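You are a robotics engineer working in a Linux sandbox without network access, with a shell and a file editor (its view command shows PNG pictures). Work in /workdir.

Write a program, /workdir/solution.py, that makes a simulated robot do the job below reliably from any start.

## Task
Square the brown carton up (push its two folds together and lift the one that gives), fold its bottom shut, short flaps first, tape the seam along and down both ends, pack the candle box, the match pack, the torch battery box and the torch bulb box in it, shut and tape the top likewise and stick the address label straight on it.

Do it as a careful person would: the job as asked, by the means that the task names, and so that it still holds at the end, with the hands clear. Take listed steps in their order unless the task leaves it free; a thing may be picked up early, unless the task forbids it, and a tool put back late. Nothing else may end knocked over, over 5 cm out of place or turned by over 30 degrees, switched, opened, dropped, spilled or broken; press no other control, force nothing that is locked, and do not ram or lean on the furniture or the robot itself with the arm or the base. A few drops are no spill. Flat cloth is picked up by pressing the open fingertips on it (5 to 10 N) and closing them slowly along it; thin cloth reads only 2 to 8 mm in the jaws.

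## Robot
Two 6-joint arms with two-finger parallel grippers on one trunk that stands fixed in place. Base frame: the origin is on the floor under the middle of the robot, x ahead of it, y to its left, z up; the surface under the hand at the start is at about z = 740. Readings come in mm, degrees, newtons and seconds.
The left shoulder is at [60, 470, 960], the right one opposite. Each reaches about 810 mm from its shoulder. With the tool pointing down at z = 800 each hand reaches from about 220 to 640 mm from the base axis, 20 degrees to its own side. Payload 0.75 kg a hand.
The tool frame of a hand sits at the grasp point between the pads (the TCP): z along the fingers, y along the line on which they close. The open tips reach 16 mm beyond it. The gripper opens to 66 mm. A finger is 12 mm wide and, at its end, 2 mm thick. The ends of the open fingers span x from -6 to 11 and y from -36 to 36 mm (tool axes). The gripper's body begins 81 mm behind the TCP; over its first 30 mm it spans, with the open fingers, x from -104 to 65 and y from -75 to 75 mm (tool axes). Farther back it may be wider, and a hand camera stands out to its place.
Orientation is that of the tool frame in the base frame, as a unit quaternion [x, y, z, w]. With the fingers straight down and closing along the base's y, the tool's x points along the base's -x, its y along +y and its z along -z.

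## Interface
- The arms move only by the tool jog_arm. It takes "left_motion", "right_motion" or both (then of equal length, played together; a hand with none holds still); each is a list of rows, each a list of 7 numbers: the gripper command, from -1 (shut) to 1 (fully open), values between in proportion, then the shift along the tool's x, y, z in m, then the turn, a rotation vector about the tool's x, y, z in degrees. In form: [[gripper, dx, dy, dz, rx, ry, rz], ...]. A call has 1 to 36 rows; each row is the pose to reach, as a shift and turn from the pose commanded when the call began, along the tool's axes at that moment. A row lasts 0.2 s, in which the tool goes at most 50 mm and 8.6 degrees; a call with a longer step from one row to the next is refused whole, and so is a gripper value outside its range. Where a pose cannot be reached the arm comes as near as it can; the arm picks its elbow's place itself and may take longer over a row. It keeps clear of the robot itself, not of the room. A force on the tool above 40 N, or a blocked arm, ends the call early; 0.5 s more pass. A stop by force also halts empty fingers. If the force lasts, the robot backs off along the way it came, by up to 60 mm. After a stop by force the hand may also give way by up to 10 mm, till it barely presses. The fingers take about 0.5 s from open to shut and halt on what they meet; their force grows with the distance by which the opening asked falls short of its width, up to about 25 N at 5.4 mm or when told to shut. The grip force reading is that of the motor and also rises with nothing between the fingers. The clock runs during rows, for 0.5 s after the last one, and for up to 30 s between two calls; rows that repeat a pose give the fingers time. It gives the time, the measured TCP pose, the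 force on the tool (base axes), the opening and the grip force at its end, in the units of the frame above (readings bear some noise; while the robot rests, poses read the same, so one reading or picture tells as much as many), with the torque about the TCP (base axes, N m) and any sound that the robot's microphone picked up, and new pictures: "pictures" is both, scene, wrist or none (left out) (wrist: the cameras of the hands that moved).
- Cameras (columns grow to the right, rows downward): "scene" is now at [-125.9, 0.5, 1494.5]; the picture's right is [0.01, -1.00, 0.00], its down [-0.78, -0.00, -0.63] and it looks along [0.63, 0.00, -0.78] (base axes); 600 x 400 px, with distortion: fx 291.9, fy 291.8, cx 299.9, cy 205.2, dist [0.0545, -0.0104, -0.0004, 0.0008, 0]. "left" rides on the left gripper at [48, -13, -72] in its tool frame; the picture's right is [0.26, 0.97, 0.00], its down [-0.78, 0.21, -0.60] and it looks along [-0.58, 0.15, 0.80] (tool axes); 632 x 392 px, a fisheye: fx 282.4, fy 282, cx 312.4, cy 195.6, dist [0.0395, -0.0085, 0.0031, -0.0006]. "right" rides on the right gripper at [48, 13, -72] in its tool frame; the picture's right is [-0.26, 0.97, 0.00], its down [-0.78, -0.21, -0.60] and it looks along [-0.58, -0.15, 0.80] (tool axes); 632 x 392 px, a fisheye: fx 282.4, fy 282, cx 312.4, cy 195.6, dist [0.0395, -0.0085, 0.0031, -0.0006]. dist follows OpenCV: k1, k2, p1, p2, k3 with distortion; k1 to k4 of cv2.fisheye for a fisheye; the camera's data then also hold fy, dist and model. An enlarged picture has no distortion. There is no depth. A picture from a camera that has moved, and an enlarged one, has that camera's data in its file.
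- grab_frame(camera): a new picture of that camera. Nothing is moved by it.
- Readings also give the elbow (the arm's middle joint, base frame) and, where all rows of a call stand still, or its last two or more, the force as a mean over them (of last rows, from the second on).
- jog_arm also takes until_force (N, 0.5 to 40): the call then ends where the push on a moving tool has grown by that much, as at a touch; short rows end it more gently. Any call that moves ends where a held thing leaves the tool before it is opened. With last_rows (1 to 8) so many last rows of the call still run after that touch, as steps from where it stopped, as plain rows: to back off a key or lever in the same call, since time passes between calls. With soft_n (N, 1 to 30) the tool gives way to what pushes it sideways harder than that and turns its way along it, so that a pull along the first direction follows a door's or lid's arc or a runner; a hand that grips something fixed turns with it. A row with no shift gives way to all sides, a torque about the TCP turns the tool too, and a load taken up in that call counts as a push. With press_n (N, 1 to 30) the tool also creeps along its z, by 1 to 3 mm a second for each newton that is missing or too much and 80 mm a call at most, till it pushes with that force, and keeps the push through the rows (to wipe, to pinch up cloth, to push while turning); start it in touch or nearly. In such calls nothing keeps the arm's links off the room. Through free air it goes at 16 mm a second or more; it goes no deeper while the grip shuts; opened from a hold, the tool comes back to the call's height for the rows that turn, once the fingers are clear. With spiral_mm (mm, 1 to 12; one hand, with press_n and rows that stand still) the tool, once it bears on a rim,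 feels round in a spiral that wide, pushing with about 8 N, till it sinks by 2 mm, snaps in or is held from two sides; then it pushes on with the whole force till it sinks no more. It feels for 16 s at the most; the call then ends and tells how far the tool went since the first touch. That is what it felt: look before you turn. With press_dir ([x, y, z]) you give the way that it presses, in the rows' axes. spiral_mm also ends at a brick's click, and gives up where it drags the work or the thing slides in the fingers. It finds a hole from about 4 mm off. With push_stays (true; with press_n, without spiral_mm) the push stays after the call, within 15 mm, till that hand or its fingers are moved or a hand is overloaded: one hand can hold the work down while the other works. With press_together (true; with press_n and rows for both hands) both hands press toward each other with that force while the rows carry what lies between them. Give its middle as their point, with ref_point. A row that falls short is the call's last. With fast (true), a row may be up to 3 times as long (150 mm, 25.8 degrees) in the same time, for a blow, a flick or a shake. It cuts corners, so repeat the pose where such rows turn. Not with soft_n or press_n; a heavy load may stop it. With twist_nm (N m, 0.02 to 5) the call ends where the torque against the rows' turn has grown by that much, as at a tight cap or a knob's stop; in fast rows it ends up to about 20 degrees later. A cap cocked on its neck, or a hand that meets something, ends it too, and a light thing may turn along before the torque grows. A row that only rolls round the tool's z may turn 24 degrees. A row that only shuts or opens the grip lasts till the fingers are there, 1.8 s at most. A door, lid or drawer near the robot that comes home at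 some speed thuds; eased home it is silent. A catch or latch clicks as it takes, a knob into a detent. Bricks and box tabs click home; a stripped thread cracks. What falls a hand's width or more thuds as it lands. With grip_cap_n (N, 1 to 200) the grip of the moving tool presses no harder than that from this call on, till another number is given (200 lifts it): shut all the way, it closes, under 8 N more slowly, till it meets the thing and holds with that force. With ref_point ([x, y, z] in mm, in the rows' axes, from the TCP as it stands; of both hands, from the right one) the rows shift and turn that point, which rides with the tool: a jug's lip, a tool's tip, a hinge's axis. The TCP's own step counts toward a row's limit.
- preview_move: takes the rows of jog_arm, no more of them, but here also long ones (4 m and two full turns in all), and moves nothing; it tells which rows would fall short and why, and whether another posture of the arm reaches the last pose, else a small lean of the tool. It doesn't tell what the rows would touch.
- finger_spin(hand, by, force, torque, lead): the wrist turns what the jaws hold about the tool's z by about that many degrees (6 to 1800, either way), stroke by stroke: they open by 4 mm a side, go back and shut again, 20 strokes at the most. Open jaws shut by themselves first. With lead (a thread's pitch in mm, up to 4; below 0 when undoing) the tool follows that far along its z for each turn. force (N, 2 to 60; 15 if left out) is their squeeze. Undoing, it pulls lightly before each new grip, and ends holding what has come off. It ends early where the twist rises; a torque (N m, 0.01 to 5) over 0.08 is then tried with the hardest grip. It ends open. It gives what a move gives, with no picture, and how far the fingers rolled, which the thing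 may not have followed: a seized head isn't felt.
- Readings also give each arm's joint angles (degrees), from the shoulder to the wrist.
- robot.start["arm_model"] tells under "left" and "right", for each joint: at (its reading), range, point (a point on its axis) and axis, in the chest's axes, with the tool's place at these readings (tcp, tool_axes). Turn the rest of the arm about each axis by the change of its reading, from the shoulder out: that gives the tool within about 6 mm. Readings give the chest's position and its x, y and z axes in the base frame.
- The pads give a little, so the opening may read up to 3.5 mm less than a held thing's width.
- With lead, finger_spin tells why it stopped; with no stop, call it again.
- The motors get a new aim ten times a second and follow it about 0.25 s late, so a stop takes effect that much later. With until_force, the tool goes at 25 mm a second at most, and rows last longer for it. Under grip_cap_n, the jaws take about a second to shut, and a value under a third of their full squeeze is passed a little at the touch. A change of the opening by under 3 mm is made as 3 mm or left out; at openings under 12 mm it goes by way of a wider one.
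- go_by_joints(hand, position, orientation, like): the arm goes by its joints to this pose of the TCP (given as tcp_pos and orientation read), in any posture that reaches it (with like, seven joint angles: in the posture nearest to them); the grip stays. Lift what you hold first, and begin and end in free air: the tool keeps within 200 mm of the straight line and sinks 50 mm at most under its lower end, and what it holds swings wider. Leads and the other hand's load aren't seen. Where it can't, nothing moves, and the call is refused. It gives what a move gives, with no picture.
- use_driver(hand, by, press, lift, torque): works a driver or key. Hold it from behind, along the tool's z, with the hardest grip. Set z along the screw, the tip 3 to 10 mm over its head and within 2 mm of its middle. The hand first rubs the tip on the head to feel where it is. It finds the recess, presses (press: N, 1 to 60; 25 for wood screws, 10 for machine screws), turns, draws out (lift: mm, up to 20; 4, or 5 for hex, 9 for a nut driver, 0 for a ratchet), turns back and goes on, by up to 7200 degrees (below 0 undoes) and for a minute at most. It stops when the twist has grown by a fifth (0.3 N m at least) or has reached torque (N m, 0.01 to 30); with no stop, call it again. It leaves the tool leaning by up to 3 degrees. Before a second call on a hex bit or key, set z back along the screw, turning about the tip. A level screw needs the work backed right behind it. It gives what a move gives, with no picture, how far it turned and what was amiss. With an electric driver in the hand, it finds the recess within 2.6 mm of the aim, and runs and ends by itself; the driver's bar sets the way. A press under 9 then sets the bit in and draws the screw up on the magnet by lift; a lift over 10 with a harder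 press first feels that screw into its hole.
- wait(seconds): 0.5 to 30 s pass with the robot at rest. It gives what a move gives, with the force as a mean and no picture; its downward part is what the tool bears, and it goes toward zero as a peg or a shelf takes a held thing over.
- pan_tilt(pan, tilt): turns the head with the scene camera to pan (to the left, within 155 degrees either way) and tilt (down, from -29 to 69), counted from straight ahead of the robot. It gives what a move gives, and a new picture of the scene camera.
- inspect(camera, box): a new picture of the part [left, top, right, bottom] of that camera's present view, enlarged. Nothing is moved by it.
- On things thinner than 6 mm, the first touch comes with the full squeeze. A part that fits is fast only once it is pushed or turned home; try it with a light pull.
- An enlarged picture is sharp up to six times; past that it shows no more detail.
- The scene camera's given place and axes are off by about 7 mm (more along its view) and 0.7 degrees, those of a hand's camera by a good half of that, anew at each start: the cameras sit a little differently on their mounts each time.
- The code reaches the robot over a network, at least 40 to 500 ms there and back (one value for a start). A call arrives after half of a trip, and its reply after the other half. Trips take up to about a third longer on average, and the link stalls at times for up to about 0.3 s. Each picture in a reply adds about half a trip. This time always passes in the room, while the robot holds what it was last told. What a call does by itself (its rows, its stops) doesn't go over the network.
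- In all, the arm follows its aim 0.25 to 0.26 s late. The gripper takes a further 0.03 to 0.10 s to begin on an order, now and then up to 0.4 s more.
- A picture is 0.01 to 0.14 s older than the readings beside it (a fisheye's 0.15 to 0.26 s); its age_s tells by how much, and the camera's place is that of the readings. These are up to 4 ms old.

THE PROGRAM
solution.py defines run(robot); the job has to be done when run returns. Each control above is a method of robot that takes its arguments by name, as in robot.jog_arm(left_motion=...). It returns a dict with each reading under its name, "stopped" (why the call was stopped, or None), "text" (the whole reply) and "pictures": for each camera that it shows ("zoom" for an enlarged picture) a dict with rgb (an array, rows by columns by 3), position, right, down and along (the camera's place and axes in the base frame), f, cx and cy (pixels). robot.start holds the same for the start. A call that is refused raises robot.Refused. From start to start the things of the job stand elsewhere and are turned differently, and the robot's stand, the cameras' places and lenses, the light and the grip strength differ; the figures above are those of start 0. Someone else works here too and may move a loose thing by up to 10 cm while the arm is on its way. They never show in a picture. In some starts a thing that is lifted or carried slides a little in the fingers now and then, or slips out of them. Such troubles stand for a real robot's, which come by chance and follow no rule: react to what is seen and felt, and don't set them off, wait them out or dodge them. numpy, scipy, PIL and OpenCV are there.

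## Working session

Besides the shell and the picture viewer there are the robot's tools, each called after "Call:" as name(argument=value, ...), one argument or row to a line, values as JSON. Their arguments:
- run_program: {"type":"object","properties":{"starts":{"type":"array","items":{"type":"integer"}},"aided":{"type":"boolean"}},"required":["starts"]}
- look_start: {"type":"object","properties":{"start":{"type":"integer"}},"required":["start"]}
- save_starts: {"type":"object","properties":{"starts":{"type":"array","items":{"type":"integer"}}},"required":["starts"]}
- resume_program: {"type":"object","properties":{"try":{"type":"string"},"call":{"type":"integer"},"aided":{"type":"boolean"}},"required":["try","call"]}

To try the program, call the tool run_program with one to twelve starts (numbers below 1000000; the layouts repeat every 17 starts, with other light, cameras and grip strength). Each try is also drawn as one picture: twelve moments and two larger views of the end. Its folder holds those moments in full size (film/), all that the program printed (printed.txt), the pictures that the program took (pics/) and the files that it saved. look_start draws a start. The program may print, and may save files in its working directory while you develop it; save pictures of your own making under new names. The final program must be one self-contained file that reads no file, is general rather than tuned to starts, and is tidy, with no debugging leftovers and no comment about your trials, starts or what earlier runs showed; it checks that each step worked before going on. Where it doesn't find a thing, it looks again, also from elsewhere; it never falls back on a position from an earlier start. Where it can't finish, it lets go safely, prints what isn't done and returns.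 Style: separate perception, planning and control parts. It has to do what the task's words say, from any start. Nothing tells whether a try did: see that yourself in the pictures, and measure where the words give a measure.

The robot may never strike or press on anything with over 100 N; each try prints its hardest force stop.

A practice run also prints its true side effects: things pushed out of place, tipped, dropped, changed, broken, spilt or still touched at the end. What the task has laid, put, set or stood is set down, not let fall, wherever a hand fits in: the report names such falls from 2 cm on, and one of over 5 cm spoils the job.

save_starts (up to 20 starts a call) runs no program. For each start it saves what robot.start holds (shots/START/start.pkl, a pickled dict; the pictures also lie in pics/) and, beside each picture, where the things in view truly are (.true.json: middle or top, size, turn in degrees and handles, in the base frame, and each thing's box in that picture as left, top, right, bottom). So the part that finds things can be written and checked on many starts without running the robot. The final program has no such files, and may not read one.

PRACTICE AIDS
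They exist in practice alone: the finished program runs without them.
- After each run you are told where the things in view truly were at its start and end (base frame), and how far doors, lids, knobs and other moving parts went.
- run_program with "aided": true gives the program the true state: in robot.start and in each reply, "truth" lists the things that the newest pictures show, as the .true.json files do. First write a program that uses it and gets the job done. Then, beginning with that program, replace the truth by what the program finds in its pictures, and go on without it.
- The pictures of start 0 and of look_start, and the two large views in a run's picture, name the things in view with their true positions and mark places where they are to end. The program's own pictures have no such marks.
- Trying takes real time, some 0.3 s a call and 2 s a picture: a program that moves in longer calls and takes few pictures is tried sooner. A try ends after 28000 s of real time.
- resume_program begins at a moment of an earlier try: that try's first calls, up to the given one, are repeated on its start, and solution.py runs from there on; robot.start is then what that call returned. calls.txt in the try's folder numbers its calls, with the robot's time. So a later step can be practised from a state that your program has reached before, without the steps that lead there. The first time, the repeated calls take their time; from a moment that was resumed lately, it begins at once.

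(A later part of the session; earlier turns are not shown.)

Call:
run_program(
  starts=[34,35,36,37,38,39,40,41,42,43,48,49],
)

```text
start 34: the program ran to its end; ended at 1447 s after 841 calls; force stops 0; side effects: none; picture: runs/107_start34/film.png
truly, at the start (base frame, mm): brown carton middle [440.0, -270.0, 742.0], turned -90.0 degrees; candle box middle [425.0, 94.0, 758.0], turned 14.0 degrees; brown carton inside top [395.0, -270.0, 823.0], turned -90.0 degrees; match pack middle [310.0, 14.0, 755.0], turned 174.0 degrees; torch battery box middle [329.0, 131.0, 755.0], turned 153.0 degrees; torch bulb box middle [465.0, -98.0, 757.0], turned 85.0 degrees; address label middle [535.0, 50.0, 815.0], turned -90.0 degrees; brown carton back bottom flap middle [349.0, -430.0, 751.0], turned to 0.0 degrees (shut 90.0, open 0.0); brown carton back wall middle [440.0, -430.0, 751.0], turned to 178.0 degrees (shut 90.0, open 0.0); brown carton front bottom flap middle [349.0, -270.0, 742.0], turned to 0.0 degrees (shut 90.0, open 0.0); brown carton left bottom flap middle [353.0, -235.0, 748.0], turned to 0.0 degrees (shut 90.0, open 0.0); brown carton left wall middle [440.0, -235.0, 748.0], turned to 2.0 degrees (shut 90.0, open 0.0); label feeder middle [561.0, 50.0, 777.0], turned -90.0 degrees; brown carton back top flap middle [531.0, -430.0, 751.0], turned to 0.0 degrees (shut 90.0, open 0.0); brown carton front top flap middle [531.0, -270.0, 742.0], turned to 0.0 degrees (shut 90.0, open 0.0); brown carton left top flap middle [527.0, -235.0, 748.0], turned to 0.0 degrees (shut 90.0, open 0.0)
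truly, at the end (base frame, mm): brown carton middle [410.0, -129.0, 792.0], turned -42.0 degrees; candle box middle [361.0, -217.0, 764.0], turned -42.0 degrees; brown carton inside top [355.0, -190.0, 748.0], turned -42.0 degrees; match pack middle [335.0, -219.0, 795.0], turned 133.0 degrees; torch battery box middle [380.0, -161.0, 797.0], turned 138.0 degrees; torch bulb box middle [358.0, -142.0, 763.0], turned 138.0 degrees; address label middle [370.0, -166.0, 845.0], turned -132.0 degrees; red tape gun middle [460.0, -668.0, 769.0], turned 3.0 degrees; brown carton right top flap middle [411.0, -242.0, 839.0], turned to 90.7 degrees (shut 90.0, open 0.0); brown carton back top flap middle [328.0, -221.0, 843.0], turned to 90.2 degrees (shut 90.0, open 0.0); brown carton back wall middle [300.0, -251.0, 792.0], turned to 90.6 degrees (shut 90.0, open 0.0); brown carton right wall middle [441.0, -269.0, 792.0], turned to 89.4 degrees (shut 90.0, open 0.0); brown carton front top flap middle [382.0, -159.0, 843.0], turned to 90.3 degrees (shut 90.0, open 0.0); brown carton back bottom flap middle [328.0, -221.0, 742.0], turned to 90.0 degrees (shut 90.0, open 0.0); brown carton left top flap middle [299.0, -139.0, 839.0], turned to 90.2 degrees (shut 90.0, open 0.0)
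truly, parts that move: brown carton back bottom flap turns from 90 (shut) to 0 (open) degrees: 0 at the start, -8.9 to 90.5 on the way, 90 at the end; brown carton back wall turns from 90 (shut) to 0 (open) degrees: 178 at the start, 45 to 178 on the way, 90.6 at the end; brown carton front bottom flap turns from 90 (shut) to 0 (open) degrees: 0 at the start, -3.2 to 90.5 on the way, 90 at the end; brown carton left bottom flap turns from 90 (shut) to 0 (open) degrees: 0 at the start, 0 to 154.7 on the way, 89.7 at the end; brown carton left wall turns from 90 (shut) to 0 (open) degrees: 2 at the start, 2 to 135 on the way, 89.4 at the end; brown carton back top flap turns from 90 (shut) to 0 (open) degrees: 0 at the start, -78.1 to 90.4 on the way, 90.2 at the end; brown carton front top flap turns from 90 (shut) to 0 (open) degrees: 0 at the start, -77.8 to 90.4 on the way, 90.3 at the end; brown carton left top flap turns from 90 (shut) to 0 (open) degrees: 0 at the start, 0 to 152.6 on the way, 90.2 at the end
The carton is packed, taped and labelled.

start 35: the program ran to its end; ended at 1719 s after 996 calls; force stops 0; side effects: none; picture: runs/107_start35/film.png
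truly, at the start (base frame, mm): brown carton middle [438.0, -204.0, 742.0], turned -86.0 degrees; candle box middle [346.0, 26.0, 758.0], turned -110.0 degrees; brown carton inside top [394.0, -207.0, 823.0], turned -86.0 degrees; match pack middle [483.0, 26.0, 755.0], turned -123.0 degrees; torch battery box middle [378.0, 230.0, 755.0], turned -41.0 degrees; torch bulb box middle [573.0, 69.0, 757.0], turned 169.0 degrees; address label middle [517.0, 196.0, 815.0], turned -67.0 degrees; brown carton left wall middle [436.0, -169.0, 748.0], turned to 2.0 degrees (shut 90.0, open 0.0); brown carton left bottom flap middle [348.0, -176.0, 748.0], turned to 0.0 degrees (shut 90.0, open 0.0); brown carton front bottom flap middle [347.0, -211.0, 742.0], turned to 0.0 degrees (shut 90.0, open 0.0); brown carton left top flap middle [523.0, -163.0, 748.0], turned to 0.0 degrees (shut 90.0, open 0.0); brown carton front top flap middle [529.0, -197.0, 742.0], turned to 0.0 degrees (shut 90.0, open 0.0); brown carton back wall middle [450.0, -364.0, 751.0], turned to 178.0 degrees (shut 90.0, open 0.0); brown carton back bottom flap middle [359.0, -370.0, 751.0], turned to 0.0 degrees (shut 90.0, open 0.0); brown carton back top flap middle [541.0, -357.0, 751.0], turned to 0.0 degrees (shut 90.0, open 0.0); label feeder middle [541.0, 206.0, 777.0], turned -67.0 degrees
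truly, at the end (base frame, mm): brown carton middle [406.0, -136.0, 792.0], turned -46.0 degrees; candle box middle [354.0, -220.0, 764.0], turned -44.0 degrees; brown carton inside top [347.0, -193.0, 748.0], turned -46.0 degrees; match pack middle [328.0, -223.0, 795.0], turned -50.0 degrees; torch battery box middle [377.0, -164.0, 797.0], turned -44.0 degrees; torch bulb box middle [354.0, -146.0, 763.0], turned 136.0 degrees; address label middle [366.0, -172.0, 845.0], turned -136.0 degrees; brown carton right top flap middle [401.0, -250.0, 839.0], turned to 90.0 degrees (shut 90.0, open 0.0); brown carton back top flap middle [321.0, -225.0, 843.0], turned to 90.1 degrees (shut 90.0, open 0.0); brown carton right wall middle [431.0, -278.0, 792.0], turned to 88.3 degrees (shut 90.0, open 0.0); brown carton back wall middle [292.0, -254.0, 792.0], turned to 91.7 degrees (shut 90.0, open 0.0); red tape gun middle [568.0, -579.0, 769.0], turned 0.0 degrees; label feeder middle [541.0, 206.0, 777.0], turned -67.0 degrees; brown carton front top flap middle [377.0, -164.0, 843.0], turned to 90.3 degrees (shut 90.0, open 0.0); brown carton back bottom flap middle [321.0, -225.0, 742.0], turned to 90.0 degrees (shut 90.0, open 0.0); brown carton left top flap middle [296.0, -140.0, 839.0], turned to 90.0 degrees (shut 90.0, open 0.0)
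truly, parts that move: brown carton left wall turns from 90 (shut) to 0 (open) degrees: 2 at the start, 2 to 135 on the way, 88.3 at the end; brown carton left bottom flap turns from 90 (shut) to 0 (open) degrees: 0 at the start, 0 to 150.7 on the way, 89.7 at the end; brown carton front bottom flap turns from 90 (shut) to 0 (open) degrees: 0 at the start, -4.1 to 90.4 on the way, 90 at the end; brown carton left top flap turns from 90 (shut) to 0 (open) degrees: 0 at the start, 0 to 150.2 on the way, 90 at the end; brown carton front top flap turns from 90 (shut) to 0 (open) degrees: 0 at the start, -75 to 90.3 on the way, 90.3 at the end; brown carton back wall turns from 90 (shut) to 0 (open) degrees: 178 at the start, 45 to 178 on the way, 91.7 at the end; brown carton back bottom flap turns from 90 (shut) to 0 (open) degrees: 0 at the start, -7 to 90.4 on the way, 90 at the end; brown carton back top flap turns from 90 (shut) to 0 (open) degrees: 0 at the start, -77 to 90.3 on the way, 90.1 at the end
Trying the step shut_and_tape again because the tape does not go down the right wall.
The carton is packed, taped and labelled.

start 36: the program ran to its end; ended at 1741 s after 824 calls; force stops 0; side effects: none; picture: runs/107_start36/film.png
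truly, at the start (base frame, mm): brown carton middle [360.0, -188.0, 742.0], turned -84.0 degrees; candle box middle [331.0, 35.0, 758.0], turned -82.0 degrees; brown carton inside top [316.0, -192.0, 823.0], turned -84.0 degrees; match pack middle [423.0, 274.0, 755.0], turned 151.0 degrees; torch battery box middle [394.0, 131.0, 755.0], turned -91.0 degrees; torch bulb box middle [554.0, -68.0, 757.0], turned -68.0 degrees; address label middle [572.0, 160.0, 815.0], turned -67.0 degrees; brown carton left wall middle [357.0, -153.0, 748.0], turned to 2.0 degrees (shut 90.0, open 0.0); brown carton front bottom flap middle [270.0, -197.0, 742.0], turned to 0.0 degrees (shut 90.0, open 0.0); brown carton back wall middle [377.0, -347.0, 751.0], turned to 178.0 degrees (shut 90.0, open 0.0); brown carton left bottom flap middle [270.0, -162.0, 748.0], turned to 0.0 degrees (shut 90.0, open 0.0); brown carton back bottom flap middle [286.0, -356.0, 751.0], turned to 0.0 degrees (shut 90.0, open 0.0); brown carton front top flap middle [451.0, -178.0, 742.0], turned to 0.0 degrees (shut 90.0, open 0.0); brown carton left top flap middle [444.0, -144.0, 748.0], turned to 0.0 degrees (shut 90.0, open 0.0); brown carton back top flap middle [468.0, -337.0, 751.0], turned to 0.0 degrees (shut 90.0, open 0.0); label feeder middle [596.0, 170.0, 777.0], turned -67.0 degrees
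truly, at the end (base frame, mm): brown carton middle [412.0, -130.0, 792.0], turned -42.0 degrees; candle box middle [367.0, -216.0, 764.0], turned -42.0 degrees; brown carton inside top [357.0, -191.0, 748.0], turned -42.0 degrees; match pack middle [343.0, -220.0, 795.0], turned 134.0 degrees; torch battery box middle [385.0, -160.0, 797.0], turned -42.0 degrees; address label middle [370.0, -167.0, 845.0], turned -132.0 degrees; brown carton right top flap middle [414.0, -243.0, 838.0], turned to 91.7 degrees (shut 90.0, open 0.0); brown carton back top flap middle [331.0, -223.0, 843.0], turned to 90.2 degrees (shut 90.0, open 0.0); brown carton right wall middle [444.0, -270.0, 792.0], turned to 89.3 degrees (shut 90.0, open 0.0); brown carton back wall middle [304.0, -253.0, 792.0], turned to 90.7 degrees (shut 90.0, open 0.0); red tape gun middle [566.0, -547.0, 769.0], turned -6.0 degrees; brown carton front top flap middle [385.0, -161.0, 843.0], turned to 90.3 degrees (shut 90.0, open 0.0); brown carton back bottom flap middle [331.0, -223.0, 742.0], turned to 90.0 degrees (shut 90.0, open 0.0); label feeder middle [596.0, 170.0, 777.0], turned -67.0 degrees; brown carton left top flap middle [302.0, -140.0, 839.0], turned to 90.4 degrees (shut 90.0, open 0.0)
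truly, parts that move: brown carton left wall turns from 90 (shut) to 0 (open) degrees: 2 at the start, 2 to 135 on the way, 89.3 at the end; brown carton front bottom flap turns from 90 (shut) to 0 (open) degrees: 0 at the start, -2.9 to 90.5 on the way, 90 at the end; brown carton back wall turns from 90 (shut) to 0 (open) degrees: 178 at the start, 45 to 178 on the way, 90.7 at the end; brown carton left bottom flap turns from 90 (shut) to 0 (open) degrees: 0 at the start, 0 to 156.1 on the way, 89.7 at the end; brown carton back bottom flap turns from 90 (shut) to 0 (open) degrees: 0 at the start, -10.6 to 90.5 on the way, 90 at the end; brown carton front top flap turns from 90 (shut) to 0 (open) degrees: 0 at the start, -79 to 90.4 on the way, 90.3 at the end; brown carton left top flap turns from 90 (shut) to 0 (open) degrees: 0 at the start, 0 to 153.3 on the way, 90.4 at the end; brown carton back top flap turns from 90 (shut) to 0 (open) degrees: 0 at the start, -79.7 to 90.4 on the way, 90.2 at the end
The carton is packed, taped and labelled.

start 37: the program ran to its end; ended at 1643 s after 963 calls; force stops 0; side effects: none; picture: runs/107_start37/film.png
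truly, at the start (base frame, mm): brown carton middle [440.0, -270.0, 742.0], turned -90.0 degrees; candle box middle [497.0, -68.0, 758.0], turned -76.0 degrees; brown carton inside top [395.0, -270.0, 823.0], turned -90.0 degrees; match pack middle [437.0, 113.0, 755.0], turned 179.0 degrees; torch battery box middle [341.0, 155.0, 755.0], turned 71.0 degrees; torch bulb box middle [322.0, -9.0, 757.0], turned -62.0 degrees; address label middle [535.0, 50.0, 815.0], turned -90.0 degrees; brown carton left wall middle [440.0, -235.0, 748.0], turned to 2.0 degrees (shut 90.0, open 0.0); brown carton back wall middle [440.0, -430.0, 751.0], turned to 178.0 degrees (shut 90.0, open 0.0); brown carton front bottom flap middle [349.0, -270.0, 742.0], turned to 0.0 degrees (shut 90.0, open 0.0); brown carton left bottom flap middle [353.0, -235.0, 748.0], turned to 0.0 degrees (shut 90.0, open 0.0); brown carton back bottom flap middle [349.0, -430.0, 751.0], turned to 0.0 degrees (shut 90.0, open 0.0); brown carton front top flap middle [531.0, -270.0, 742.0], turned to 0.0 degrees (shut 90.0, open 0.0); label feeder middle [561.0, 50.0, 777.0], turned -90.0 degrees; brown carton left top flap middle [527.0, -235.0, 748.0], turned to 0.0 degrees (shut 90.0, open 0.0); brown carton back top flap middle [531.0, -430.0, 751.0], turned to 0.0 degrees (shut 90.0, open 0.0)
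truly, at the end (base frame, mm): brown carton middle [417.0, -131.0, 792.0], turned -42.0 degrees; candle box middle [376.0, -219.0, 764.0], turned -43.0 degrees; brown carton inside top [362.0, -192.0, 748.0], turned -42.0 degrees; match pack middle [348.0, -223.0, 795.0], turned 136.0 degrees; torch battery box middle [390.0, -163.0, 797.0], turned 140.0 degrees; torch bulb box middle [366.0, -145.0, 763.0], turned -40.0 degrees; address label middle [378.0, -168.0, 845.0], turned -132.0 degrees; red tape gun middle [467.0, -673.0, 769.0], turned 1.0 degrees; brown carton right top flap middle [420.0, -245.0, 838.0], turned to 91.3 degrees (shut 90.0, open 0.0); brown carton back top flap middle [338.0, -226.0, 843.0], turned to 90.1 degrees (shut 90.0, open 0.0); brown carton back wall middle [311.0, -256.0, 792.0], turned to 91.6 degrees (shut 90.0, open 0.0); brown carton right wall middle [451.0, -272.0, 792.0], turned to 88.4 degrees (shut 90.0, open 0.0); brown carton front top flap middle [390.0, -162.0, 843.0], turned to 90.3 degrees (shut 90.0, open 0.0); brown carton back bottom flap middle [338.0, -226.0, 742.0], turned to 90.0 degrees (shut 90.0, open 0.0); brown carton left top flap middle [308.0, -142.0, 839.0], turned to 90.0 degrees (shut 90.0, open 0.0)
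truly, parts that move: brown carton left wall turns from 90 (shut) to 0 (open) degrees: 2 at the start, 2 to 135 on the way, 88.4 at the end; brown carton back wall turns from 90 (shut) to 0 (open) degrees: 178 at the start, 45 to 178 on the way, 91.6 at the end; brown carton front bottom flap turns from 90 (shut) to 0 (open) degrees: 0 at the start, -3 to 90.3 on the way, 90 at the end; brown carton left bottom flap turns from 90 (shut) to 0 (open) degrees: 0 at the start, 0 to 152.9 on the way, 89.7 at the end; brown carton back bottom flap turns from 90 (shut) to 0 (open) degrees: 0 at the start, -8.7 to 90.4 on the way, 90 at the end; brown carton front top flap turns from 90 (shut) to 0 (open) degrees: 0 at the start, -74.9 to 90.4 on the way, 90.3 at the end; brown carton left top flap turns from 90 (shut) to 0 (open) degrees: 0 at the start, 0 to 153.3 on the way, 90 at the end; brown carton back top flap turns from 90 (shut) to 0 (open) degrees: 0 at the start, -77.6 to 90.3 on the way, 90.1 at the end
Trying the step lay_strip again because the tape has gaps.
The carton is packed, taped and labelled.

start 38: the program ran to its end; ended at 1736 s after 923 calls; force stops 0; side effects: none; picture: runs/107_start38/film.png
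truly, at the start (base frame, mm): candle box middle [343.0, -64.0, 758.0], turned 137.0 degrees; brown carton inside top [395.0, -320.0, 823.0], turned -90.0 degrees; match pack middle [321.0, 88.0, 755.0], turned 153.0 degrees; torch battery box middle [417.0, 84.0, 755.0], turned -140.0 degrees; torch bulb box middle [571.0, -166.0, 757.0], turned 114.0 degrees; address label middle [535.0, 0.0, 815.0], turned -90.0 degrees; brown carton front bottom flap middle [349.0, -320.0, 742.0], turned to 0.0 degrees (shut 90.0, open 0.0); brown carton left bottom flap middle [353.0, -285.0, 748.0], turned to 0.0 degrees (shut 90.0, open 0.0); brown carton left wall middle [440.0, -285.0, 748.0], turned to 2.0 degrees (shut 90.0, open 0.0); brown carton back bottom flap middle [349.0, -480.0, 751.0], turned to 0.0 degrees (shut 90.0, open 0.0); brown carton back wall middle [440.0, -480.0, 751.0], turned to 178.0 degrees (shut 90.0, open 0.0); brown carton left top flap middle [527.0, -285.0, 748.0], turned to 0.0 degrees (shut 90.0, open 0.0); brown carton front top flap middle [531.0, -320.0, 742.0], turned to 0.0 degrees (shut 90.0, open 0.0); brown carton back top flap middle [531.0, -480.0, 751.0], turned to 0.0 degrees (shut 90.0, open 0.0); label feeder middle [561.0, 0.0, 777.0], turned -90.0 degrees; red tape gun middle [454.0, -713.0, 769.0], turned 5.0 degrees
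truly, at the end (base frame, mm): brown carton middle [411.0, -128.0, 792.0], turned -41.0 degrees; candle box middle [366.0, -215.0, 764.0], turned 140.0 degrees; brown carton inside top [358.0, -190.0, 748.0], turned -41.0 degrees; match pack middle [343.0, -219.0, 796.0], turned 134.0 degrees; torch battery box middle [384.0, -160.0, 797.0], turned -41.0 degrees; torch bulb box middle [363.0, -144.0, 763.0], turned 140.0 degrees; address label middle [379.0, -172.0, 845.0], turned -130.0 degrees; brown carton right top flap middle [416.0, -241.0, 837.0], turned to 93.3 degrees (shut 90.0, open 0.0); brown carton back top flap middle [332.0, -222.0, 843.0], turned to 90.3 degrees (shut 90.0, open 0.0); brown carton back wall middle [305.0, -253.0, 792.0], turned to 90.6 degrees (shut 90.0, open 0.0); brown carton right wall middle [447.0, -267.0, 792.0], turned to 89.4 degrees (shut 90.0, open 0.0); red tape gun middle [465.0, -720.0, 769.0], turned 1.0 degrees; brown carton front top flap middle [385.0, -159.0, 843.0], turned to 90.3 degrees (shut 90.0, open 0.0); brown carton back bottom flap middle [332.0, -222.0, 742.0], turned to 90.0 degrees (shut 90.0, open 0.0); brown carton left top flap middle [301.0, -140.0, 839.0], turned to 90.3 degrees (shut 90.0, open 0.0)
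truly, parts that move: brown carton front bottom flap turns from 90 (shut) to 0 (open) degrees: 0 at the start, -4 to 90.4 on the way, 90 at the end; brown carton left bottom flap turns from 90 (shut) to 0 (open) degrees: 0 at the start, 0 to 164.2 on the way, 89.7 at the end; brown carton left wall turns from 90 (shut) to 0 (open) degrees: 2 at the start, 2 to 135 on the way, 89.4 at the end; brown carton back bottom flap turns from 90 (shut) to 0 (open) degrees: 0 at the start, -7.8 to 90.4 on the way, 90 at the end; brown carton back wall turns from 90 (shut) to 0 (open) degrees: 178 at the start, 45 to 178 on the way, 90.6 at the end; brown carton left top flap turns from 90 (shut) to 0 (open) degrees: 0 at the start, 0 to 153.4 on the way, 90.3 at the end; brown carton front top flap turns from 90 (shut) to 0 (open) degrees: 0 at the start, -80.5 to 90.5 on the way, 90.3 at the end; brown carton back top flap turns from 90 (shut) to 0 (open) degrees: 0 at the start, -79 to 90.5 on the way, 90.3 at the end
Trying the step fold_short_flaps again because the carton has strayed from the work place.
The carton is packed, taped and labelled.

start 39: the program ran to its end; ended at 1660 s after 855 calls; force stops 0; side effects: none; picture: runs/107_start39/film.png
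truly, at the start (base frame, mm): candle box middle [348.0, -15.0, 758.0], turned 25.0 degrees; brown carton inside top [422.0, -234.0, 823.0], turned -89.0 degrees; match pack middle [288.0, 163.0, 755.0], turned -177.0 degrees; torch battery box middle [387.0, 97.0, 755.0], turned 178.0 degrees; torch bulb box middle [458.0, -49.0, 757.0], turned -45.0 degrees; address label middle [506.0, 84.0, 815.0], turned -74.0 degrees; brown carton left bottom flap middle [379.0, -199.0, 748.0], turned to 0.0 degrees (shut 90.0, open 0.0); brown carton front bottom flap middle [375.0, -234.0, 742.0], turned to 0.0 degrees (shut 90.0, open 0.0); brown carton left wall middle [466.0, -198.0, 748.0], turned to 2.0 degrees (shut 90.0, open 0.0); brown carton back bottom flap middle [377.0, -394.0, 751.0], turned to 0.0 degrees (shut 90.0, open 0.0); brown carton left top flap middle [554.0, -197.0, 748.0], turned to 0.0 degrees (shut 90.0, open 0.0); brown carton back wall middle [469.0, -393.0, 751.0], turned to 178.0 degrees (shut 90.0, open 0.0); brown carton front top flap middle [558.0, -232.0, 742.0], turned to 0.0 degrees (shut 90.0, open 0.0); label feeder middle [531.0, 91.0, 777.0], turned -74.0 degrees; brown carton back top flap middle [560.0, -392.0, 751.0], turned to 0.0 degrees (shut 90.0, open 0.0); red tape gun middle [424.0, -584.0, 769.0], turned 20.0 degrees
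truly, at the end (base frame, mm): brown carton middle [409.0, -132.0, 792.0], turned -45.0 degrees; candle box middle [361.0, -220.0, 764.0], turned 135.0 degrees; brown carton inside top [351.0, -191.0, 748.0], turned -45.0 degrees; match pack middle [336.0, -223.0, 796.0], turned 132.0 degrees; torch battery box middle [379.0, -163.0, 797.0], turned 136.0 degrees; torch bulb box middle [361.0, -149.0, 763.0], turned -43.0 degrees; address label middle [367.0, -170.0, 845.0], turned -135.0 degrees; red tape gun middle [443.0, -594.0, 769.0], turned 17.0 degrees; brown carton right top flap middle [407.0, -247.0, 837.0], turned to 93.7 degrees (shut 90.0, open 0.0); brown carton back top flap middle [327.0, -224.0, 843.0], turned to 90.2 degrees (shut 90.0, open 0.0); brown carton right wall middle [437.0, -275.0, 792.0], turned to 87.6 degrees (shut 90.0, open 0.0); brown carton back wall middle [298.0, -253.0, 792.0], turned to 92.4 degrees (shut 90.0, open 0.0); brown carton front top flap middle [380.0, -161.0, 843.0], turned to 90.3 degrees (shut 90.0, open 0.0); brown carton back bottom flap middle [327.0, -224.0, 742.0], turned to 90.0 degrees (shut 90.0, open 0.0); brown carton left top flap middle [300.0, -138.0, 839.0], turned to 90.0 degrees (shut 90.0, open 0.0); label feeder middle [531.0, 91.0, 777.0], turned -74.0 degrees
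truly, parts that move: brown carton left bottom flap turns from 90 (shut) to 0 (open) degrees: 0 at the start, 0 to 156.1 on the way, 89.7 at the end; brown carton front bottom flap turns from 90 (shut) to 0 (open) degrees: 0 at the start, -4.8 to 90.3 on the way, 90 at the end; brown carton left wall turns from 90 (shut) to 0 (open) degrees: 2 at the start, 2 to 135 on the way, 87.6 at the end; brown carton back bottom flap turns from 90 (shut) to 0 (open) degrees: 0 at the start, -10.5 to 90.4 on the way, 90 at the end; brown carton left top flap turns from 90 (shut) to 0 (open) degrees: 0 at the start, 0 to 155.9 on the way, 90 at the end; brown carton back wall turns from 90 (shut) to 0 (open) degrees: 178 at the start, 45 to 178 on the way, 92.4 at the end; brown carton front top flap turns from 90 (shut) to 0 (open) degrees: 0 at the start, -80.8 to 90.4 on the way, 90.3 at the end; brown carton back top flap turns from 90 (shut) to 0 (open) degrees: 0 at the start, -80.6 to 90.4 on the way, 90.2 at the end
The carton is packed, taped and labelled.

start 40: the program ran to its end; ended at 1873 s after 907 calls; force stops 0; side effects: none; picture: runs/107_start40/film.png
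truly, at the start (base frame, mm): candle box middle [404.0, -17.0, 758.0], turned 93.0 degrees; brown carton inside top [465.0, -243.0, 823.0], turned -87.0 degrees; match pack middle [381.0, 86.0, 755.0], turned -55.0 degrees; torch battery box middle [506.0, 161.0, 755.0], turned 106.0 degrees; torch bulb box middle [572.0, -1.0, 757.0], turned 60.0 degrees; address label middle [612.0, 142.0, 815.0], turned -96.0 degrees; brown carton front bottom flap middle [418.0, -246.0, 742.0], turned to 0.0 degrees (shut 90.0, open 0.0); brown carton left bottom flap middle [420.0, -210.0, 748.0], turned to 0.0 degrees (shut 90.0, open 0.0); brown carton back bottom flap middle [427.0, -405.0, 751.0], turned to 0.0 degrees (shut 90.0, open 0.0); brown carton left wall middle [507.0, -205.0, 748.0], turned to 2.0 degrees (shut 90.0, open 0.0); brown carton back wall middle [518.0, -400.0, 751.0], turned to 178.0 degrees (shut 90.0, open 0.0); brown carton left top flap middle [595.0, -201.0, 748.0], turned to 0.0 degrees (shut 90.0, open 0.0); brown carton front top flap middle [600.0, -236.0, 742.0], turned to 0.0 degrees (shut 90.0, open 0.0); brown carton back top flap middle [609.0, -395.0, 751.0], turned to 0.0 degrees (shut 90.0, open 0.0); carton leaflet middle [752.0, -246.0, 873.0], turned -82.0 degrees; red tape gun middle [506.0, -634.0, 769.0], turned -17.0 degrees
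truly, at the end (base frame, mm): brown carton middle [451.0, -129.0, 792.0], turned -42.0 degrees; candle box middle [401.0, -216.0, 764.0], turned 138.0 degrees; match pack middle [375.0, -215.0, 795.0], turned 138.0 degrees; torch battery box middle [423.0, -160.0, 797.0], turned 136.0 degrees; torch bulb box middle [401.0, -138.0, 763.0], turned 138.0 degrees; address label middle [414.0, -168.0, 845.0], turned -132.0 degrees; red tape gun middle [510.0, -631.0, 769.0], turned -16.0 degrees; brown carton back top flap middle [368.0, -220.0, 843.0], turned to 90.3 degrees (shut 90.0, open 0.0); brown carton right top flap middle [453.0, -241.0, 838.0], turned to 91.3 degrees (shut 90.0, open 0.0); brown carton back wall middle [341.0, -250.0, 792.0], turned to 90.0 degrees (shut 90.0, open 0.0); brown carton right wall middle [482.0, -268.0, 792.0], turned to 90.0 degrees (shut 90.0, open 0.0); brown carton front top flap middle [424.0, -159.0, 843.0], turned to 90.3 degrees (shut 90.0, open 0.0); brown carton back bottom flap middle [368.0, -220.0, 742.0], turned to 90.0 degrees (shut 90.0, open 0.0); brown carton left top flap middle [340.0, -138.0, 839.0], turned to 90.0 degrees (shut 90.0, open 0.0)
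truly, parts that move: brown carton front bottom flap turns from 90 (shut) to 0 (open) degrees: 0 at the start, -4.2 to 90.5 on the way, 90 at the end; brown carton left bottom flap turns from 90 (shut) to 0 (open) degrees: 0 at the start, 0 to 154.6 on the way, 89.7 at the end; brown carton back bottom flap turns from 90 (shut) to 0 (open) degrees: 0 at the start, -10.1 to 90.4 on the way, 90 at the end; brown carton left wall turns from 90 (shut) to 0 (open) degrees: 2 at the start, 2 to 135 on the way, 90 at the end; brown carton back wall turns from 90 (shut) to 0 (open) degrees: 178 at the start, 45 to 178 on the way, 90 at the end; brown carton left top flap turns from 90 (shut) to 0 (open) degrees: 0 at the start, 0 to 150.4 on the way, 90 at the end; brown carton front top flap turns from 90 (shut) to 0 (open) degrees: 0 at the start, -73.5 to 90.4 on the way, 90.3 at the end; brown carton back top flap turns from 90 (shut) to 0 (open) degrees: 0 at the start, -74.9 to 90.4 on the way, 90.3 at the end
The carton is packed, taped and labelled.

start 41: the program ran to its end; ended at 1689 s after 850 calls; force stops 0; side effects: none; picture: runs/107_start41/film.png
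truly, at the start (base frame, mm): brown carton middle [330.0, -265.0, 742.0], turned -90.0 degrees; candle box middle [289.0, 45.0, 758.0], turned -2.0 degrees; brown carton inside top [285.0, -265.0, 823.0], turned -90.0 degrees; match pack middle [525.0, -58.0, 755.0], turned 92.0 degrees; torch battery box middle [397.0, 58.0, 755.0], turned -83.0 degrees; torch bulb box middle [463.0, 220.0, 757.0], turned -5.0 degrees; address label middle [541.0, 89.0, 815.0], turned -95.0 degrees; brown carton back wall middle [328.0, -425.0, 751.0], turned to 178.0 degrees (shut 90.0, open 0.0); brown carton back top flap middle [420.0, -426.0, 751.0], turned to 0.0 degrees (shut 90.0, open 0.0); brown carton front top flap middle [421.0, -266.0, 742.0], turned to 0.0 degrees (shut 90.0, open 0.0); brown carton left top flap middle [417.0, -231.0, 748.0], turned to 0.0 degrees (shut 90.0, open 0.0); brown carton left wall middle [330.0, -230.0, 748.0], turned to 2.0 degrees (shut 90.0, open 0.0); brown carton back bottom flap middle [237.0, -425.0, 751.0], turned to 0.0 degrees (shut 90.0, open 0.0); brown carton front bottom flap middle [238.0, -265.0, 742.0], turned to 0.0 degrees (shut 90.0, open 0.0); brown carton left bottom flap middle [243.0, -230.0, 748.0], turned to 0.0 degrees (shut 90.0, open 0.0); label feeder middle [566.0, 87.0, 777.0], turned -95.0 degrees
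truly, at the end (base frame, mm): brown carton middle [407.0, -133.0, 792.0], turned -44.0 degrees; candle box middle [360.0, -221.0, 764.0], turned -44.0 degrees; brown carton inside top [351.0, -192.0, 748.0], turned -44.0 degrees; match pack middle [335.0, -225.0, 795.0], turned 137.0 degrees; torch battery box middle [380.0, -160.0, 797.0], turned -44.0 degrees; torch bulb box middle [359.0, -144.0, 763.0], turned -43.0 degrees; address label middle [370.0, -174.0, 845.0], turned -133.0 degrees; red tape gun middle [452.0, -632.0, 769.0], turned -6.0 degrees; brown carton right top flap middle [407.0, -248.0, 836.0], turned to 94.3 degrees (shut 90.0, open 0.0); brown carton back top flap middle [327.0, -227.0, 843.0], turned to 90.2 degrees (shut 90.0, open 0.0); brown carton right wall middle [438.0, -275.0, 792.0], turned to 87.6 degrees (shut 90.0, open 0.0); brown carton back wall middle [299.0, -256.0, 792.0], turned to 92.4 degrees (shut 90.0, open 0.0); brown carton front top flap middle [379.0, -163.0, 843.0], turned to 90.3 degrees (shut 90.0, open 0.0); brown carton back bottom flap middle [327.0, -227.0, 742.0], turned to 90.0 degrees (shut 90.0, open 0.0); brown carton left top flap middle [299.0, -141.0, 839.0], turned to 90.0 degrees (shut 90.0, open 0.0)
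truly, parts that move: brown carton back wall turns from 90 (shut) to 0 (open) degrees: 178 at the start, 45 to 178 on the way, 92.4 at the end; brown carton back top flap turns from 90 (shut) to 0 (open) degrees: 0 at the start, -78.8 to 90.4 on the way, 90.2 at the end; brown carton front top flap turns from 90 (shut) to 0 (open) degrees: 0 at the start, -76.8 to 90.3 on the way, 90.3 at the end; brown carton left top flap turns from 90 (shut) to 0 (open) degrees: 0 at the start, 0 to 153 on the way, 90 at the end; brown carton left wall turns from 90 (shut) to 0 (open) degrees: 2 at the start, 2 to 135 on the way, 87.6 at the end; brown carton back bottom flap turns from 90 (shut) to 0 (open) degrees: 0 at the start, -10.1 to 90.3 on the way, 90 at the end; brown carton front bottom flap turns from 90 (shut) to 0 (open) degrees: 0 at the start, -3.2 to 90.3 on the way, 90 at the end; brown carton left bottom flap turns from 90 (shut) to 0 (open) degrees: 0 at the start, 0 to 155.4 on the way, 89.7 at the end
The carton is packed, taped and labelled.

start 42: the program ran to its end; ended at 1629 s after 906 calls; force stops 0; side effects: none; picture: runs/107_start42/film.png
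truly, at the start (base frame, mm): brown carton middle [386.0, -202.0, 742.0], turned -76.0 degrees; candle box middle [552.0, -28.0, 758.0], turned 83.0 degrees; brown carton inside top [342.0, -213.0, 823.0], turned -76.0 degrees; match pack middle [333.0, -21.0, 755.0], turned -117.0 degrees; torch battery box middle [332.0, 80.0, 755.0], turned 147.0 degrees; torch bulb box middle [379.0, 204.0, 757.0], turned -61.0 degrees; address label middle [518.0, 92.0, 815.0], turned -68.0 degrees; brown carton left wall middle [377.0, -168.0, 748.0], turned to 2.0 degrees (shut 90.0, open 0.0); brown carton front bottom flap middle [297.0, -224.0, 742.0], turned to 0.0 degrees (shut 90.0, open 0.0); brown carton left bottom flap middle [292.0, -189.0, 748.0], turned to 0.0 degrees (shut 90.0, open 0.0); brown carton back wall middle [425.0, -357.0, 751.0], turned to 178.0 degrees (shut 90.0, open 0.0); brown carton back bottom flap middle [336.0, -379.0, 751.0], turned to 0.0 degrees (shut 90.0, open 0.0); brown carton left top flap middle [462.0, -146.0, 748.0], turned to 0.0 degrees (shut 90.0, open 0.0); brown carton front top flap middle [474.0, -180.0, 742.0], turned to 0.0 degrees (shut 90.0, open 0.0); label feeder middle [542.0, 101.0, 777.0], turned -68.0 degrees; brown carton back top flap middle [513.0, -335.0, 751.0], turned to 0.0 degrees (shut 90.0, open 0.0)
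truly, at the end (base frame, mm): brown carton middle [415.0, -132.0, 792.0], turned -44.0 degrees; candle box middle [364.0, -220.0, 764.0], turned 137.0 degrees; brown carton inside top [358.0, -191.0, 748.0], turned -44.0 degrees; match pack middle [337.0, -222.0, 795.0], turned -42.0 degrees; torch battery box middle [393.0, -165.0, 796.0], turned -48.0 degrees; torch bulb box middle [362.0, -136.0, 764.0], turned -42.0 degrees; address label middle [375.0, -167.0, 845.0], turned -136.0 degrees; brown carton right top flap middle [414.0, -246.0, 837.0], turned to 93.2 degrees (shut 90.0, open 0.0); brown carton back top flap middle [332.0, -223.0, 843.0], turned to 90.3 degrees (shut 90.0, open 0.0); brown carton right wall middle [443.0, -273.0, 792.0], turned to 88.5 degrees (shut 90.0, open 0.0); brown carton back wall middle [304.0, -252.0, 792.0], turned to 91.5 degrees (shut 90.0, open 0.0); red tape gun middle [568.0, -645.0, 769.0], turned -15.0 degrees; brown carton front top flap middle [387.0, -161.0, 843.0], turned to 90.3 degrees (shut 90.0, open 0.0); brown carton back bottom flap middle [332.0, -223.0, 742.0], turned to 90.0 degrees (shut 90.0, open 0.0); brown carton left top flap middle [305.0, -138.0, 839.0], turned to 90.0 degrees (shut 90.0, open 0.0); label feeder middle [542.0, 101.0, 777.0], turned -68.0 degrees
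truly, parts that move: brown carton left wall turns from 90 (shut) to 0 (open) degrees: 2 at the start, 2 to 135 on the way, 88.5 at the end; brown carton front bottom flap turns from 90 (shut) to 0 (open) degrees: 0 at the start, -3.4 to 90.4 on the way, 90 at the end; brown carton left bottom flap turns from 90 (shut) to 0 (open) degrees: 0 at the start, 0 to 151.5 on the way, 89.7 at the end; brown carton back wall turns from 90 (shut) to 0 (open) degrees: 178 at the start, 45 to 178 on the way, 91.5 at the end; brown carton back bottom flap turns from 90 (shut) to 0 (open) degrees: 0 at the start, -7.6 to 90.4 on the way, 90 at the end; brown carton left top flap turns from 90 (shut) to 0 (open) degrees: 0 at the start, -0.1 to 151.1 on the way, 90 at the end; brown carton front top flap turns from 90 (shut) to 0 (open) degrees: 0 at the start, -75.7 to 90.4 on the way, 90.3 at the end; brown carton back top flap turns from 90 (shut) to 0 (open) degrees: 0 at the start, -76.1 to 90.4 on the way, 90.3 at the end
Trying the step lay_strip again because the roller left the top.
The carton is packed, taped and labelled.

start 43: the program ran to its end; ended at 1605 s after 927 calls; force stops 0; side effects: none; picture: runs/107_start43/film.png
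truly, at the start (base frame, mm): brown carton middle [440.0, -270.0, 742.0], turned -90.0 degrees; candle box middle [365.0, -85.0, 758.0], turned -88.0 degrees; brown carton inside top [395.0, -270.0, 823.0], turned -90.0 degrees; match pack middle [333.0, 119.0, 755.0], turned 178.0 degrees; torch battery box middle [444.0, 150.0, 755.0], turned 180.0 degrees; torch bulb box middle [498.0, -119.0, 757.0], turned 83.0 degrees; address label middle [535.0, 50.0, 815.0], turned -90.0 degrees; brown carton back wall middle [440.0, -430.0, 751.0], turned to 178.0 degrees (shut 90.0, open 0.0); brown carton back bottom flap middle [349.0, -430.0, 751.0], turned to 0.0 degrees (shut 90.0, open 0.0); brown carton front bottom flap middle [349.0, -270.0, 742.0], turned to 0.0 degrees (shut 90.0, open 0.0); brown carton back top flap middle [531.0, -430.0, 751.0], turned to 0.0 degrees (shut 90.0, open 0.0); brown carton left wall middle [440.0, -235.0, 748.0], turned to 2.0 degrees (shut 90.0, open 0.0); brown carton left bottom flap middle [353.0, -235.0, 748.0], turned to 0.0 degrees (shut 90.0, open 0.0); brown carton front top flap middle [531.0, -270.0, 742.0], turned to 0.0 degrees (shut 90.0, open 0.0); brown carton left top flap middle [527.0, -235.0, 748.0], turned to 0.0 degrees (shut 90.0, open 0.0); red tape gun middle [454.0, -663.0, 769.0], turned 5.0 degrees
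truly, at the end (base frame, mm): brown carton middle [412.0, -133.0, 792.0], turned -42.0 degrees; candle box middle [362.0, -218.0, 764.0], turned -43.0 degrees; brown carton inside top [357.0, -194.0, 748.0], turned -42.0 degrees; match pack middle [337.0, -222.0, 796.0], turned 133.0 degrees; torch battery box middle [383.0, -162.0, 797.0], turned 137.0 degrees; address label middle [371.0, -172.0, 845.0], turned -132.0 degrees; red tape gun middle [458.0, -678.0, 769.0], turned 1.0 degrees; brown carton right top flap middle [413.0, -244.0, 836.0], turned to 94.5 degrees (shut 90.0, open 0.0); brown carton back top flap middle [327.0, -223.0, 843.0], turned to 90.3 degrees (shut 90.0, open 0.0); brown carton back wall middle [300.0, -253.0, 792.0], turned to 88.9 degrees (shut 90.0, open 0.0); brown carton right wall middle [442.0, -272.0, 792.0], turned to 91.1 degrees (shut 90.0, open 0.0); brown carton front top flap middle [384.0, -164.0, 843.0], turned to 90.4 degrees (shut 90.0, open 0.0); brown carton back bottom flap middle [327.0, -223.0, 742.0], turned to 90.0 degrees (shut 90.0, open 0.0); brown carton left top flap middle [299.0, -143.0, 838.0], turned to 91.5 degrees (shut 90.0, open 0.0)
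truly, parts that move: brown carton back wall turns from 90 (shut) to 0 (open) degrees: 178 at the start, 45 to 178 on the way, 88.9 at the end; brown carton back bottom flap turns from 90 (shut) to 0 (open) degrees: 0 at the start, -9.8 to 90.4 on the way, 90 at the end; brown carton front bottom flap turns from 90 (shut) to 0 (open) degrees: 0 at the start, -3.4 to 90.5 on the way, 90 at the end; brown carton back top flap turns from 90 (shut) to 0 (open) degrees: 0 at the start, -79.2 to 90.4 on the way, 90.3 at the end; brown carton left wall turns from 90 (shut) to 0 (open) degrees: 2 at the start, 2 to 135 on the way, 91.1 at the end; brown carton left bottom flap turns from 90 (shut) to 0 (open) degrees: 0 at the start, 0 to 155 on the way, 89.7 at the end; brown carton front top flap turns from 90 (shut) to 0 (open) degrees: 0 at the start, -74.2 to 90.5 on the way, 90.4 at the end; brown carton left top flap turns from 90 (shut) to 0 (open) degrees: 0 at the start, 0 to 153.8 on the way, 91.5 at the end
The carton is packed, taped and labelled.

start 48: the program ran to its end; ended at 1600 s after 867 calls; force stops 0; side effects: none; picture: runs/107_start48/film.png
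truly, at the start (base frame, mm): brown carton middle [490.0, -270.0, 742.0], turned -90.0 degrees; candle box middle [500.0, -91.0, 758.0], turned 80.0 degrees; brown carton inside top [445.0, -270.0, 823.0], turned -90.0 degrees; match pack middle [443.0, 4.0, 755.0], turned -116.0 degrees; torch battery box middle [432.0, 182.0, 755.0], turned -18.0 degrees; torch bulb box middle [651.0, -103.0, 757.0], turned 76.0 degrees; address label middle [585.0, 50.0, 815.0], turned -90.0 degrees; brown carton front bottom flap middle [399.0, -270.0, 742.0], turned to 0.0 degrees (shut 90.0, open 0.0); brown carton left bottom flap middle [403.0, -235.0, 748.0], turned to 0.0 degrees (shut 90.0, open 0.0); brown carton back bottom flap middle [399.0, -430.0, 751.0], turned to 0.0 degrees (shut 90.0, open 0.0); brown carton left wall middle [490.0, -235.0, 748.0], turned to 2.0 degrees (shut 90.0, open 0.0); brown carton back wall middle [490.0, -430.0, 751.0], turned to 178.0 degrees (shut 90.0, open 0.0); brown carton left top flap middle [577.0, -235.0, 748.0], turned to 0.0 degrees (shut 90.0, open 0.0); brown carton front top flap middle [581.0, -270.0, 742.0], turned to 0.0 degrees (shut 90.0, open 0.0); brown carton back top flap middle [581.0, -430.0, 751.0], turned to 0.0 degrees (shut 90.0, open 0.0); label feeder middle [611.0, 50.0, 777.0], turned -90.0 degrees
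truly, at the end (base frame, mm): brown carton middle [444.0, -125.0, 792.0], turned -42.0 degrees; candle box middle [400.0, -213.0, 764.0], turned 138.0 degrees; brown carton inside top [389.0, -186.0, 748.0], turned -42.0 degrees; match pack middle [374.0, -220.0, 796.0], turned -44.0 degrees; torch battery box middle [416.0, -156.0, 797.0], turned -41.0 degrees; address label middle [401.0, -164.0, 845.0], turned -133.0 degrees; brown carton back top flap middle [364.0, -219.0, 843.0], turned to 90.2 degrees (shut 90.0, open 0.0); brown carton right top flap middle [446.0, -239.0, 838.0], turned to 91.2 degrees (shut 90.0, open 0.0); brown carton back wall middle [337.0, -249.0, 792.0], turned to 91.5 degrees (shut 90.0, open 0.0); red tape gun middle [509.0, -672.0, 769.0], turned 4.0 degrees; brown carton right wall middle [477.0, -266.0, 792.0], turned to 88.5 degrees (shut 90.0, open 0.0); brown carton front top flap middle [417.0, -155.0, 843.0], turned to 90.3 degrees (shut 90.0, open 0.0); brown carton back bottom flap middle [364.0, -219.0, 742.0], turned to 90.0 degrees (shut 90.0, open 0.0); brown carton left top flap middle [335.0, -135.0, 839.0], turned to 90.6 degrees (shut 90.0, open 0.0)
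truly, parts that move: brown carton front bottom flap turns from 90 (shut) to 0 (open) degrees: 0 at the start, -4.1 to 90.4 on the way, 90 at the end; brown carton left bottom flap turns from 90 (shut) to 0 (open) degrees: 0 at the start, 0 to 156.9 on the way, 89.7 at the end; brown carton back bottom flap turns from 90 (shut) to 0 (open) degrees: 0 at the start, -9.2 to 90.4 on the way, 90 at the end; brown carton left wall turns from 90 (shut) to 0 (open) degrees: 2 at the start, 2 to 135 on the way, 88.5 at the end; brown carton back wall turns from 90 (shut) to 0 (open) degrees: 178 at the start, 45 to 178 on the way, 91.5 at the end; brown carton left top flap turns from 90 (shut) to 0 (open) degrees: 0 at the start, 0 to 154.2 on the way, 90.6 at the end; brown carton front top flap turns from 90 (shut) to 0 (open) degrees: 0 at the start, -79.1 to 90.3 on the way, 90.3 at the end; brown carton back top flap turns from 90 (shut) to 0 (open) degrees: 0 at the start, -80.7 to 90.4 on the way, 90.2 at the end
The carton is packed, taped and labelled.

start 49: the program ran to its end; ended at 1606 s after 825 calls; force stops 0; side effects: none; picture: runs/107_start49/film.png
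truly, at the start (base frame, mm): brown carton middle [333.0, -149.0, 742.0], turned -56.0 degrees; candle box middle [396.0, 187.0, 758.0], turned 156.0 degrees; brown carton inside top [296.0, -174.0, 823.0], turned -56.0 degrees; match pack middle [491.0, 72.0, 755.0], turned 0.0 degrees; torch battery box middle [335.0, 352.0, 755.0], turned -5.0 degrees; torch bulb box middle [324.0, 43.0, 757.0], turned 48.0 degrees; address label middle [516.0, 227.0, 815.0], turned -83.0 degrees; brown carton left wall middle [313.0, -120.0, 748.0], turned to 2.0 degrees (shut 90.0, open 0.0); brown carton back wall middle [423.0, -281.0, 751.0], turned to 178.0 degrees (shut 90.0, open 0.0); brown carton front top flap middle [409.0, -97.0, 742.0], turned to 0.0 degrees (shut 90.0, open 0.0); brown carton left top flap middle [386.0, -71.0, 748.0], turned to 0.0 degrees (shut 90.0, open 0.0); brown carton back top flap middle [498.0, -230.0, 751.0], turned to 0.0 degrees (shut 90.0, open 0.0); brown carton front bottom flap middle [257.0, -200.0, 742.0], turned to 0.0 degrees (shut 90.0, open 0.0); brown carton left bottom flap middle [241.0, -169.0, 748.0], turned to 0.0 degrees (shut 90.0, open 0.0); brown carton back bottom flap middle [347.0, -332.0, 751.0], turned to 0.0 degrees (shut 90.0, open 0.0); label feeder middle [542.0, 230.0, 777.0], turned -83.0 degrees
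truly, at the end (base frame, mm): brown carton middle [411.0, -128.0, 792.0], turned -42.0 degrees; candle box middle [365.0, -215.0, 764.0], turned 138.0 degrees; brown carton inside top [357.0, -189.0, 748.0], turned -42.0 degrees; match pack middle [339.0, -220.0, 795.0], turned -48.0 degrees; torch battery box middle [385.0, -159.0, 797.0], turned -42.0 degrees; torch bulb box middle [363.0, -144.0, 763.0], turned 138.0 degrees; address label middle [369.0, -169.0, 845.0], turned -133.0 degrees; red tape gun middle [413.0, -492.0, 769.0], turned 14.0 degrees; brown carton right top flap middle [413.0, -240.0, 836.0], turned to 94.1 degrees (shut 90.0, open 0.0); brown carton back top flap middle [329.0, -220.0, 843.0], turned to 90.4 degrees (shut 90.0, open 0.0); brown carton back wall middle [302.0, -250.0, 792.0], turned to 90.3 degrees (shut 90.0, open 0.0); brown carton right wall middle [443.0, -268.0, 792.0], turned to 89.7 degrees (shut 90.0, open 0.0); label feeder middle [542.0, 230.0, 777.0], turned -83.0 degrees; brown carton front top flap middle [384.0, -158.0, 843.0], turned to 90.5 degrees (shut 90.0, open 0.0); brown carton back bottom flap middle [329.0, -220.0, 742.0], turned to 90.0 degrees (shut 90.0, open 0.0); brown carton left top flap middle [300.0, -138.0, 837.0], turned to 92.8 degrees (shut 90.0, open 0.0)
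truly, parts that move: brown carton left wall turns from 90 (shut) to 0 (open) degrees: 2 at the start, 2 to 135 on the way, 89.7 at the end; brown carton back wall turns from 90 (shut) to 0 (open) degrees: 178 at the start, 45 to 178 on the way, 90.3 at the end; brown carton front top flap turns from 90 (shut) to 0 (open) degrees: 0 at the start, -79.3 to 90.5 on the way, 90.5 at the end; brown carton left top flap turns from 90 (shut) to 0 (open) degrees: 0 at the start, 0 to 153.8 on the way, 92.8 at the end; brown carton back top flap turns from 90 (shut) to 0 (open) degrees: 0 at the start, -78.5 to 90.6 on the way, 90.4 at the end; brown carton front bottom flap turns from 90 (shut) to 0 (open) degrees: 0 at the start, -4.2 to 90.5 on the way, 90 at the end; brown carton left bottom flap turns from 90 (shut) to 0 (open) degrees: 0 at the start, 0 to 154.8 on the way, 89.7 at the end; brown carton back bottom flap turns from 90 (shut) to 0 (open) degrees: 0 at the start, -9.6 to 90.5 on the way, 90 at the end
The carton is packed, taped and labelled.
```

```bash
cd /workdir && mkdir -p keep && cp solution.py keep/v107.py && cp -r src keep/src107; ls runs/107_start34 runs/107_start34/film; ls runs/107_start34/pics | wc -l; head -c 600 runs/107_start34/calls.txt; python3 -c "
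import cv2,glob
for f in sorted(glob.glob('runs/107_start34/film/*')): print(f,cv2.imread(f).shape if f.endswith('png') else '')"
```

```text
runs/107_start34:
calls.txt
film
film.png
pics
printed.txt
solution.py

runs/107_start34/film:
00_0s.png
01_49s.png
02_89s.png
03_156s.png
04_223s.png
05_346s.png
06_491s.png
07_718s.png
08_843s.png
09_1041s.png
10_1216s.png
11_1447s.png
244
1 3.4 s jog_arm
2 7.0 s jog_arm
3 8.2 s pan_tilt
4 8.3 s inspect
5 13.9 s jog_arm
6 14.0 s inspect
7 17.3 s jog_arm
8 17.4 s inspect
9 20.6 s jog_arm
10 20.7 s inspect
11 24.0 s jog_arm
12 24.1 s inspect
13 27.3 s jog_arm
14 27.4 s inspect
15 30.6 s jog_arm
16 30.7 s inspect
17 34.1 s jog_arm
18 34.1 s inspect
19 37.4 s jog_arm
20 37.5 s inspect
21 43.4 s jog_arm
22 48.9 s jog_arm
23 49.0 s inspect
24 52.3 s jog_arm
25 52.4 s inspect
26 55.6 s jog_arm
27 55.7 s inspect
28 58.9 s jog_arm
29 59.0 s inspect
30 62.3 s jog_arm
31 62.3 s inspect
32 65.6 s jog_arm
33 65.7 s inspect
34 69.0 s jog_arm
runs/107_start34/film/00_0s.png (400, 640, 3)
runs/107_start34/film/01_49s.png (400, 640, 3)
runs/107_start34/film/02_89s.png (400, 640, 3)
runs/107_start34/film/03_156s.png (400, 640, 3)
runs/107_start34/film/04_223s.png (400, 640, 3)
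runs/107_start34/film/05_346s.png (400, 640, 3)
runs/107_start34/film/06_491s.png (400, 640, 3)
runs/107_start34/film/07_718s.png (400, 640, 3)
runs/107_start34/film/08_843s.png (400, 640, 3)
runs/107_start34/film/09_1041s.png (400, 640, 3)
runs/107_start34/film/10_1216s.png (400, 640, 3)
runs/107_start34/film/11_1447s.png (400, 640, 3)
```

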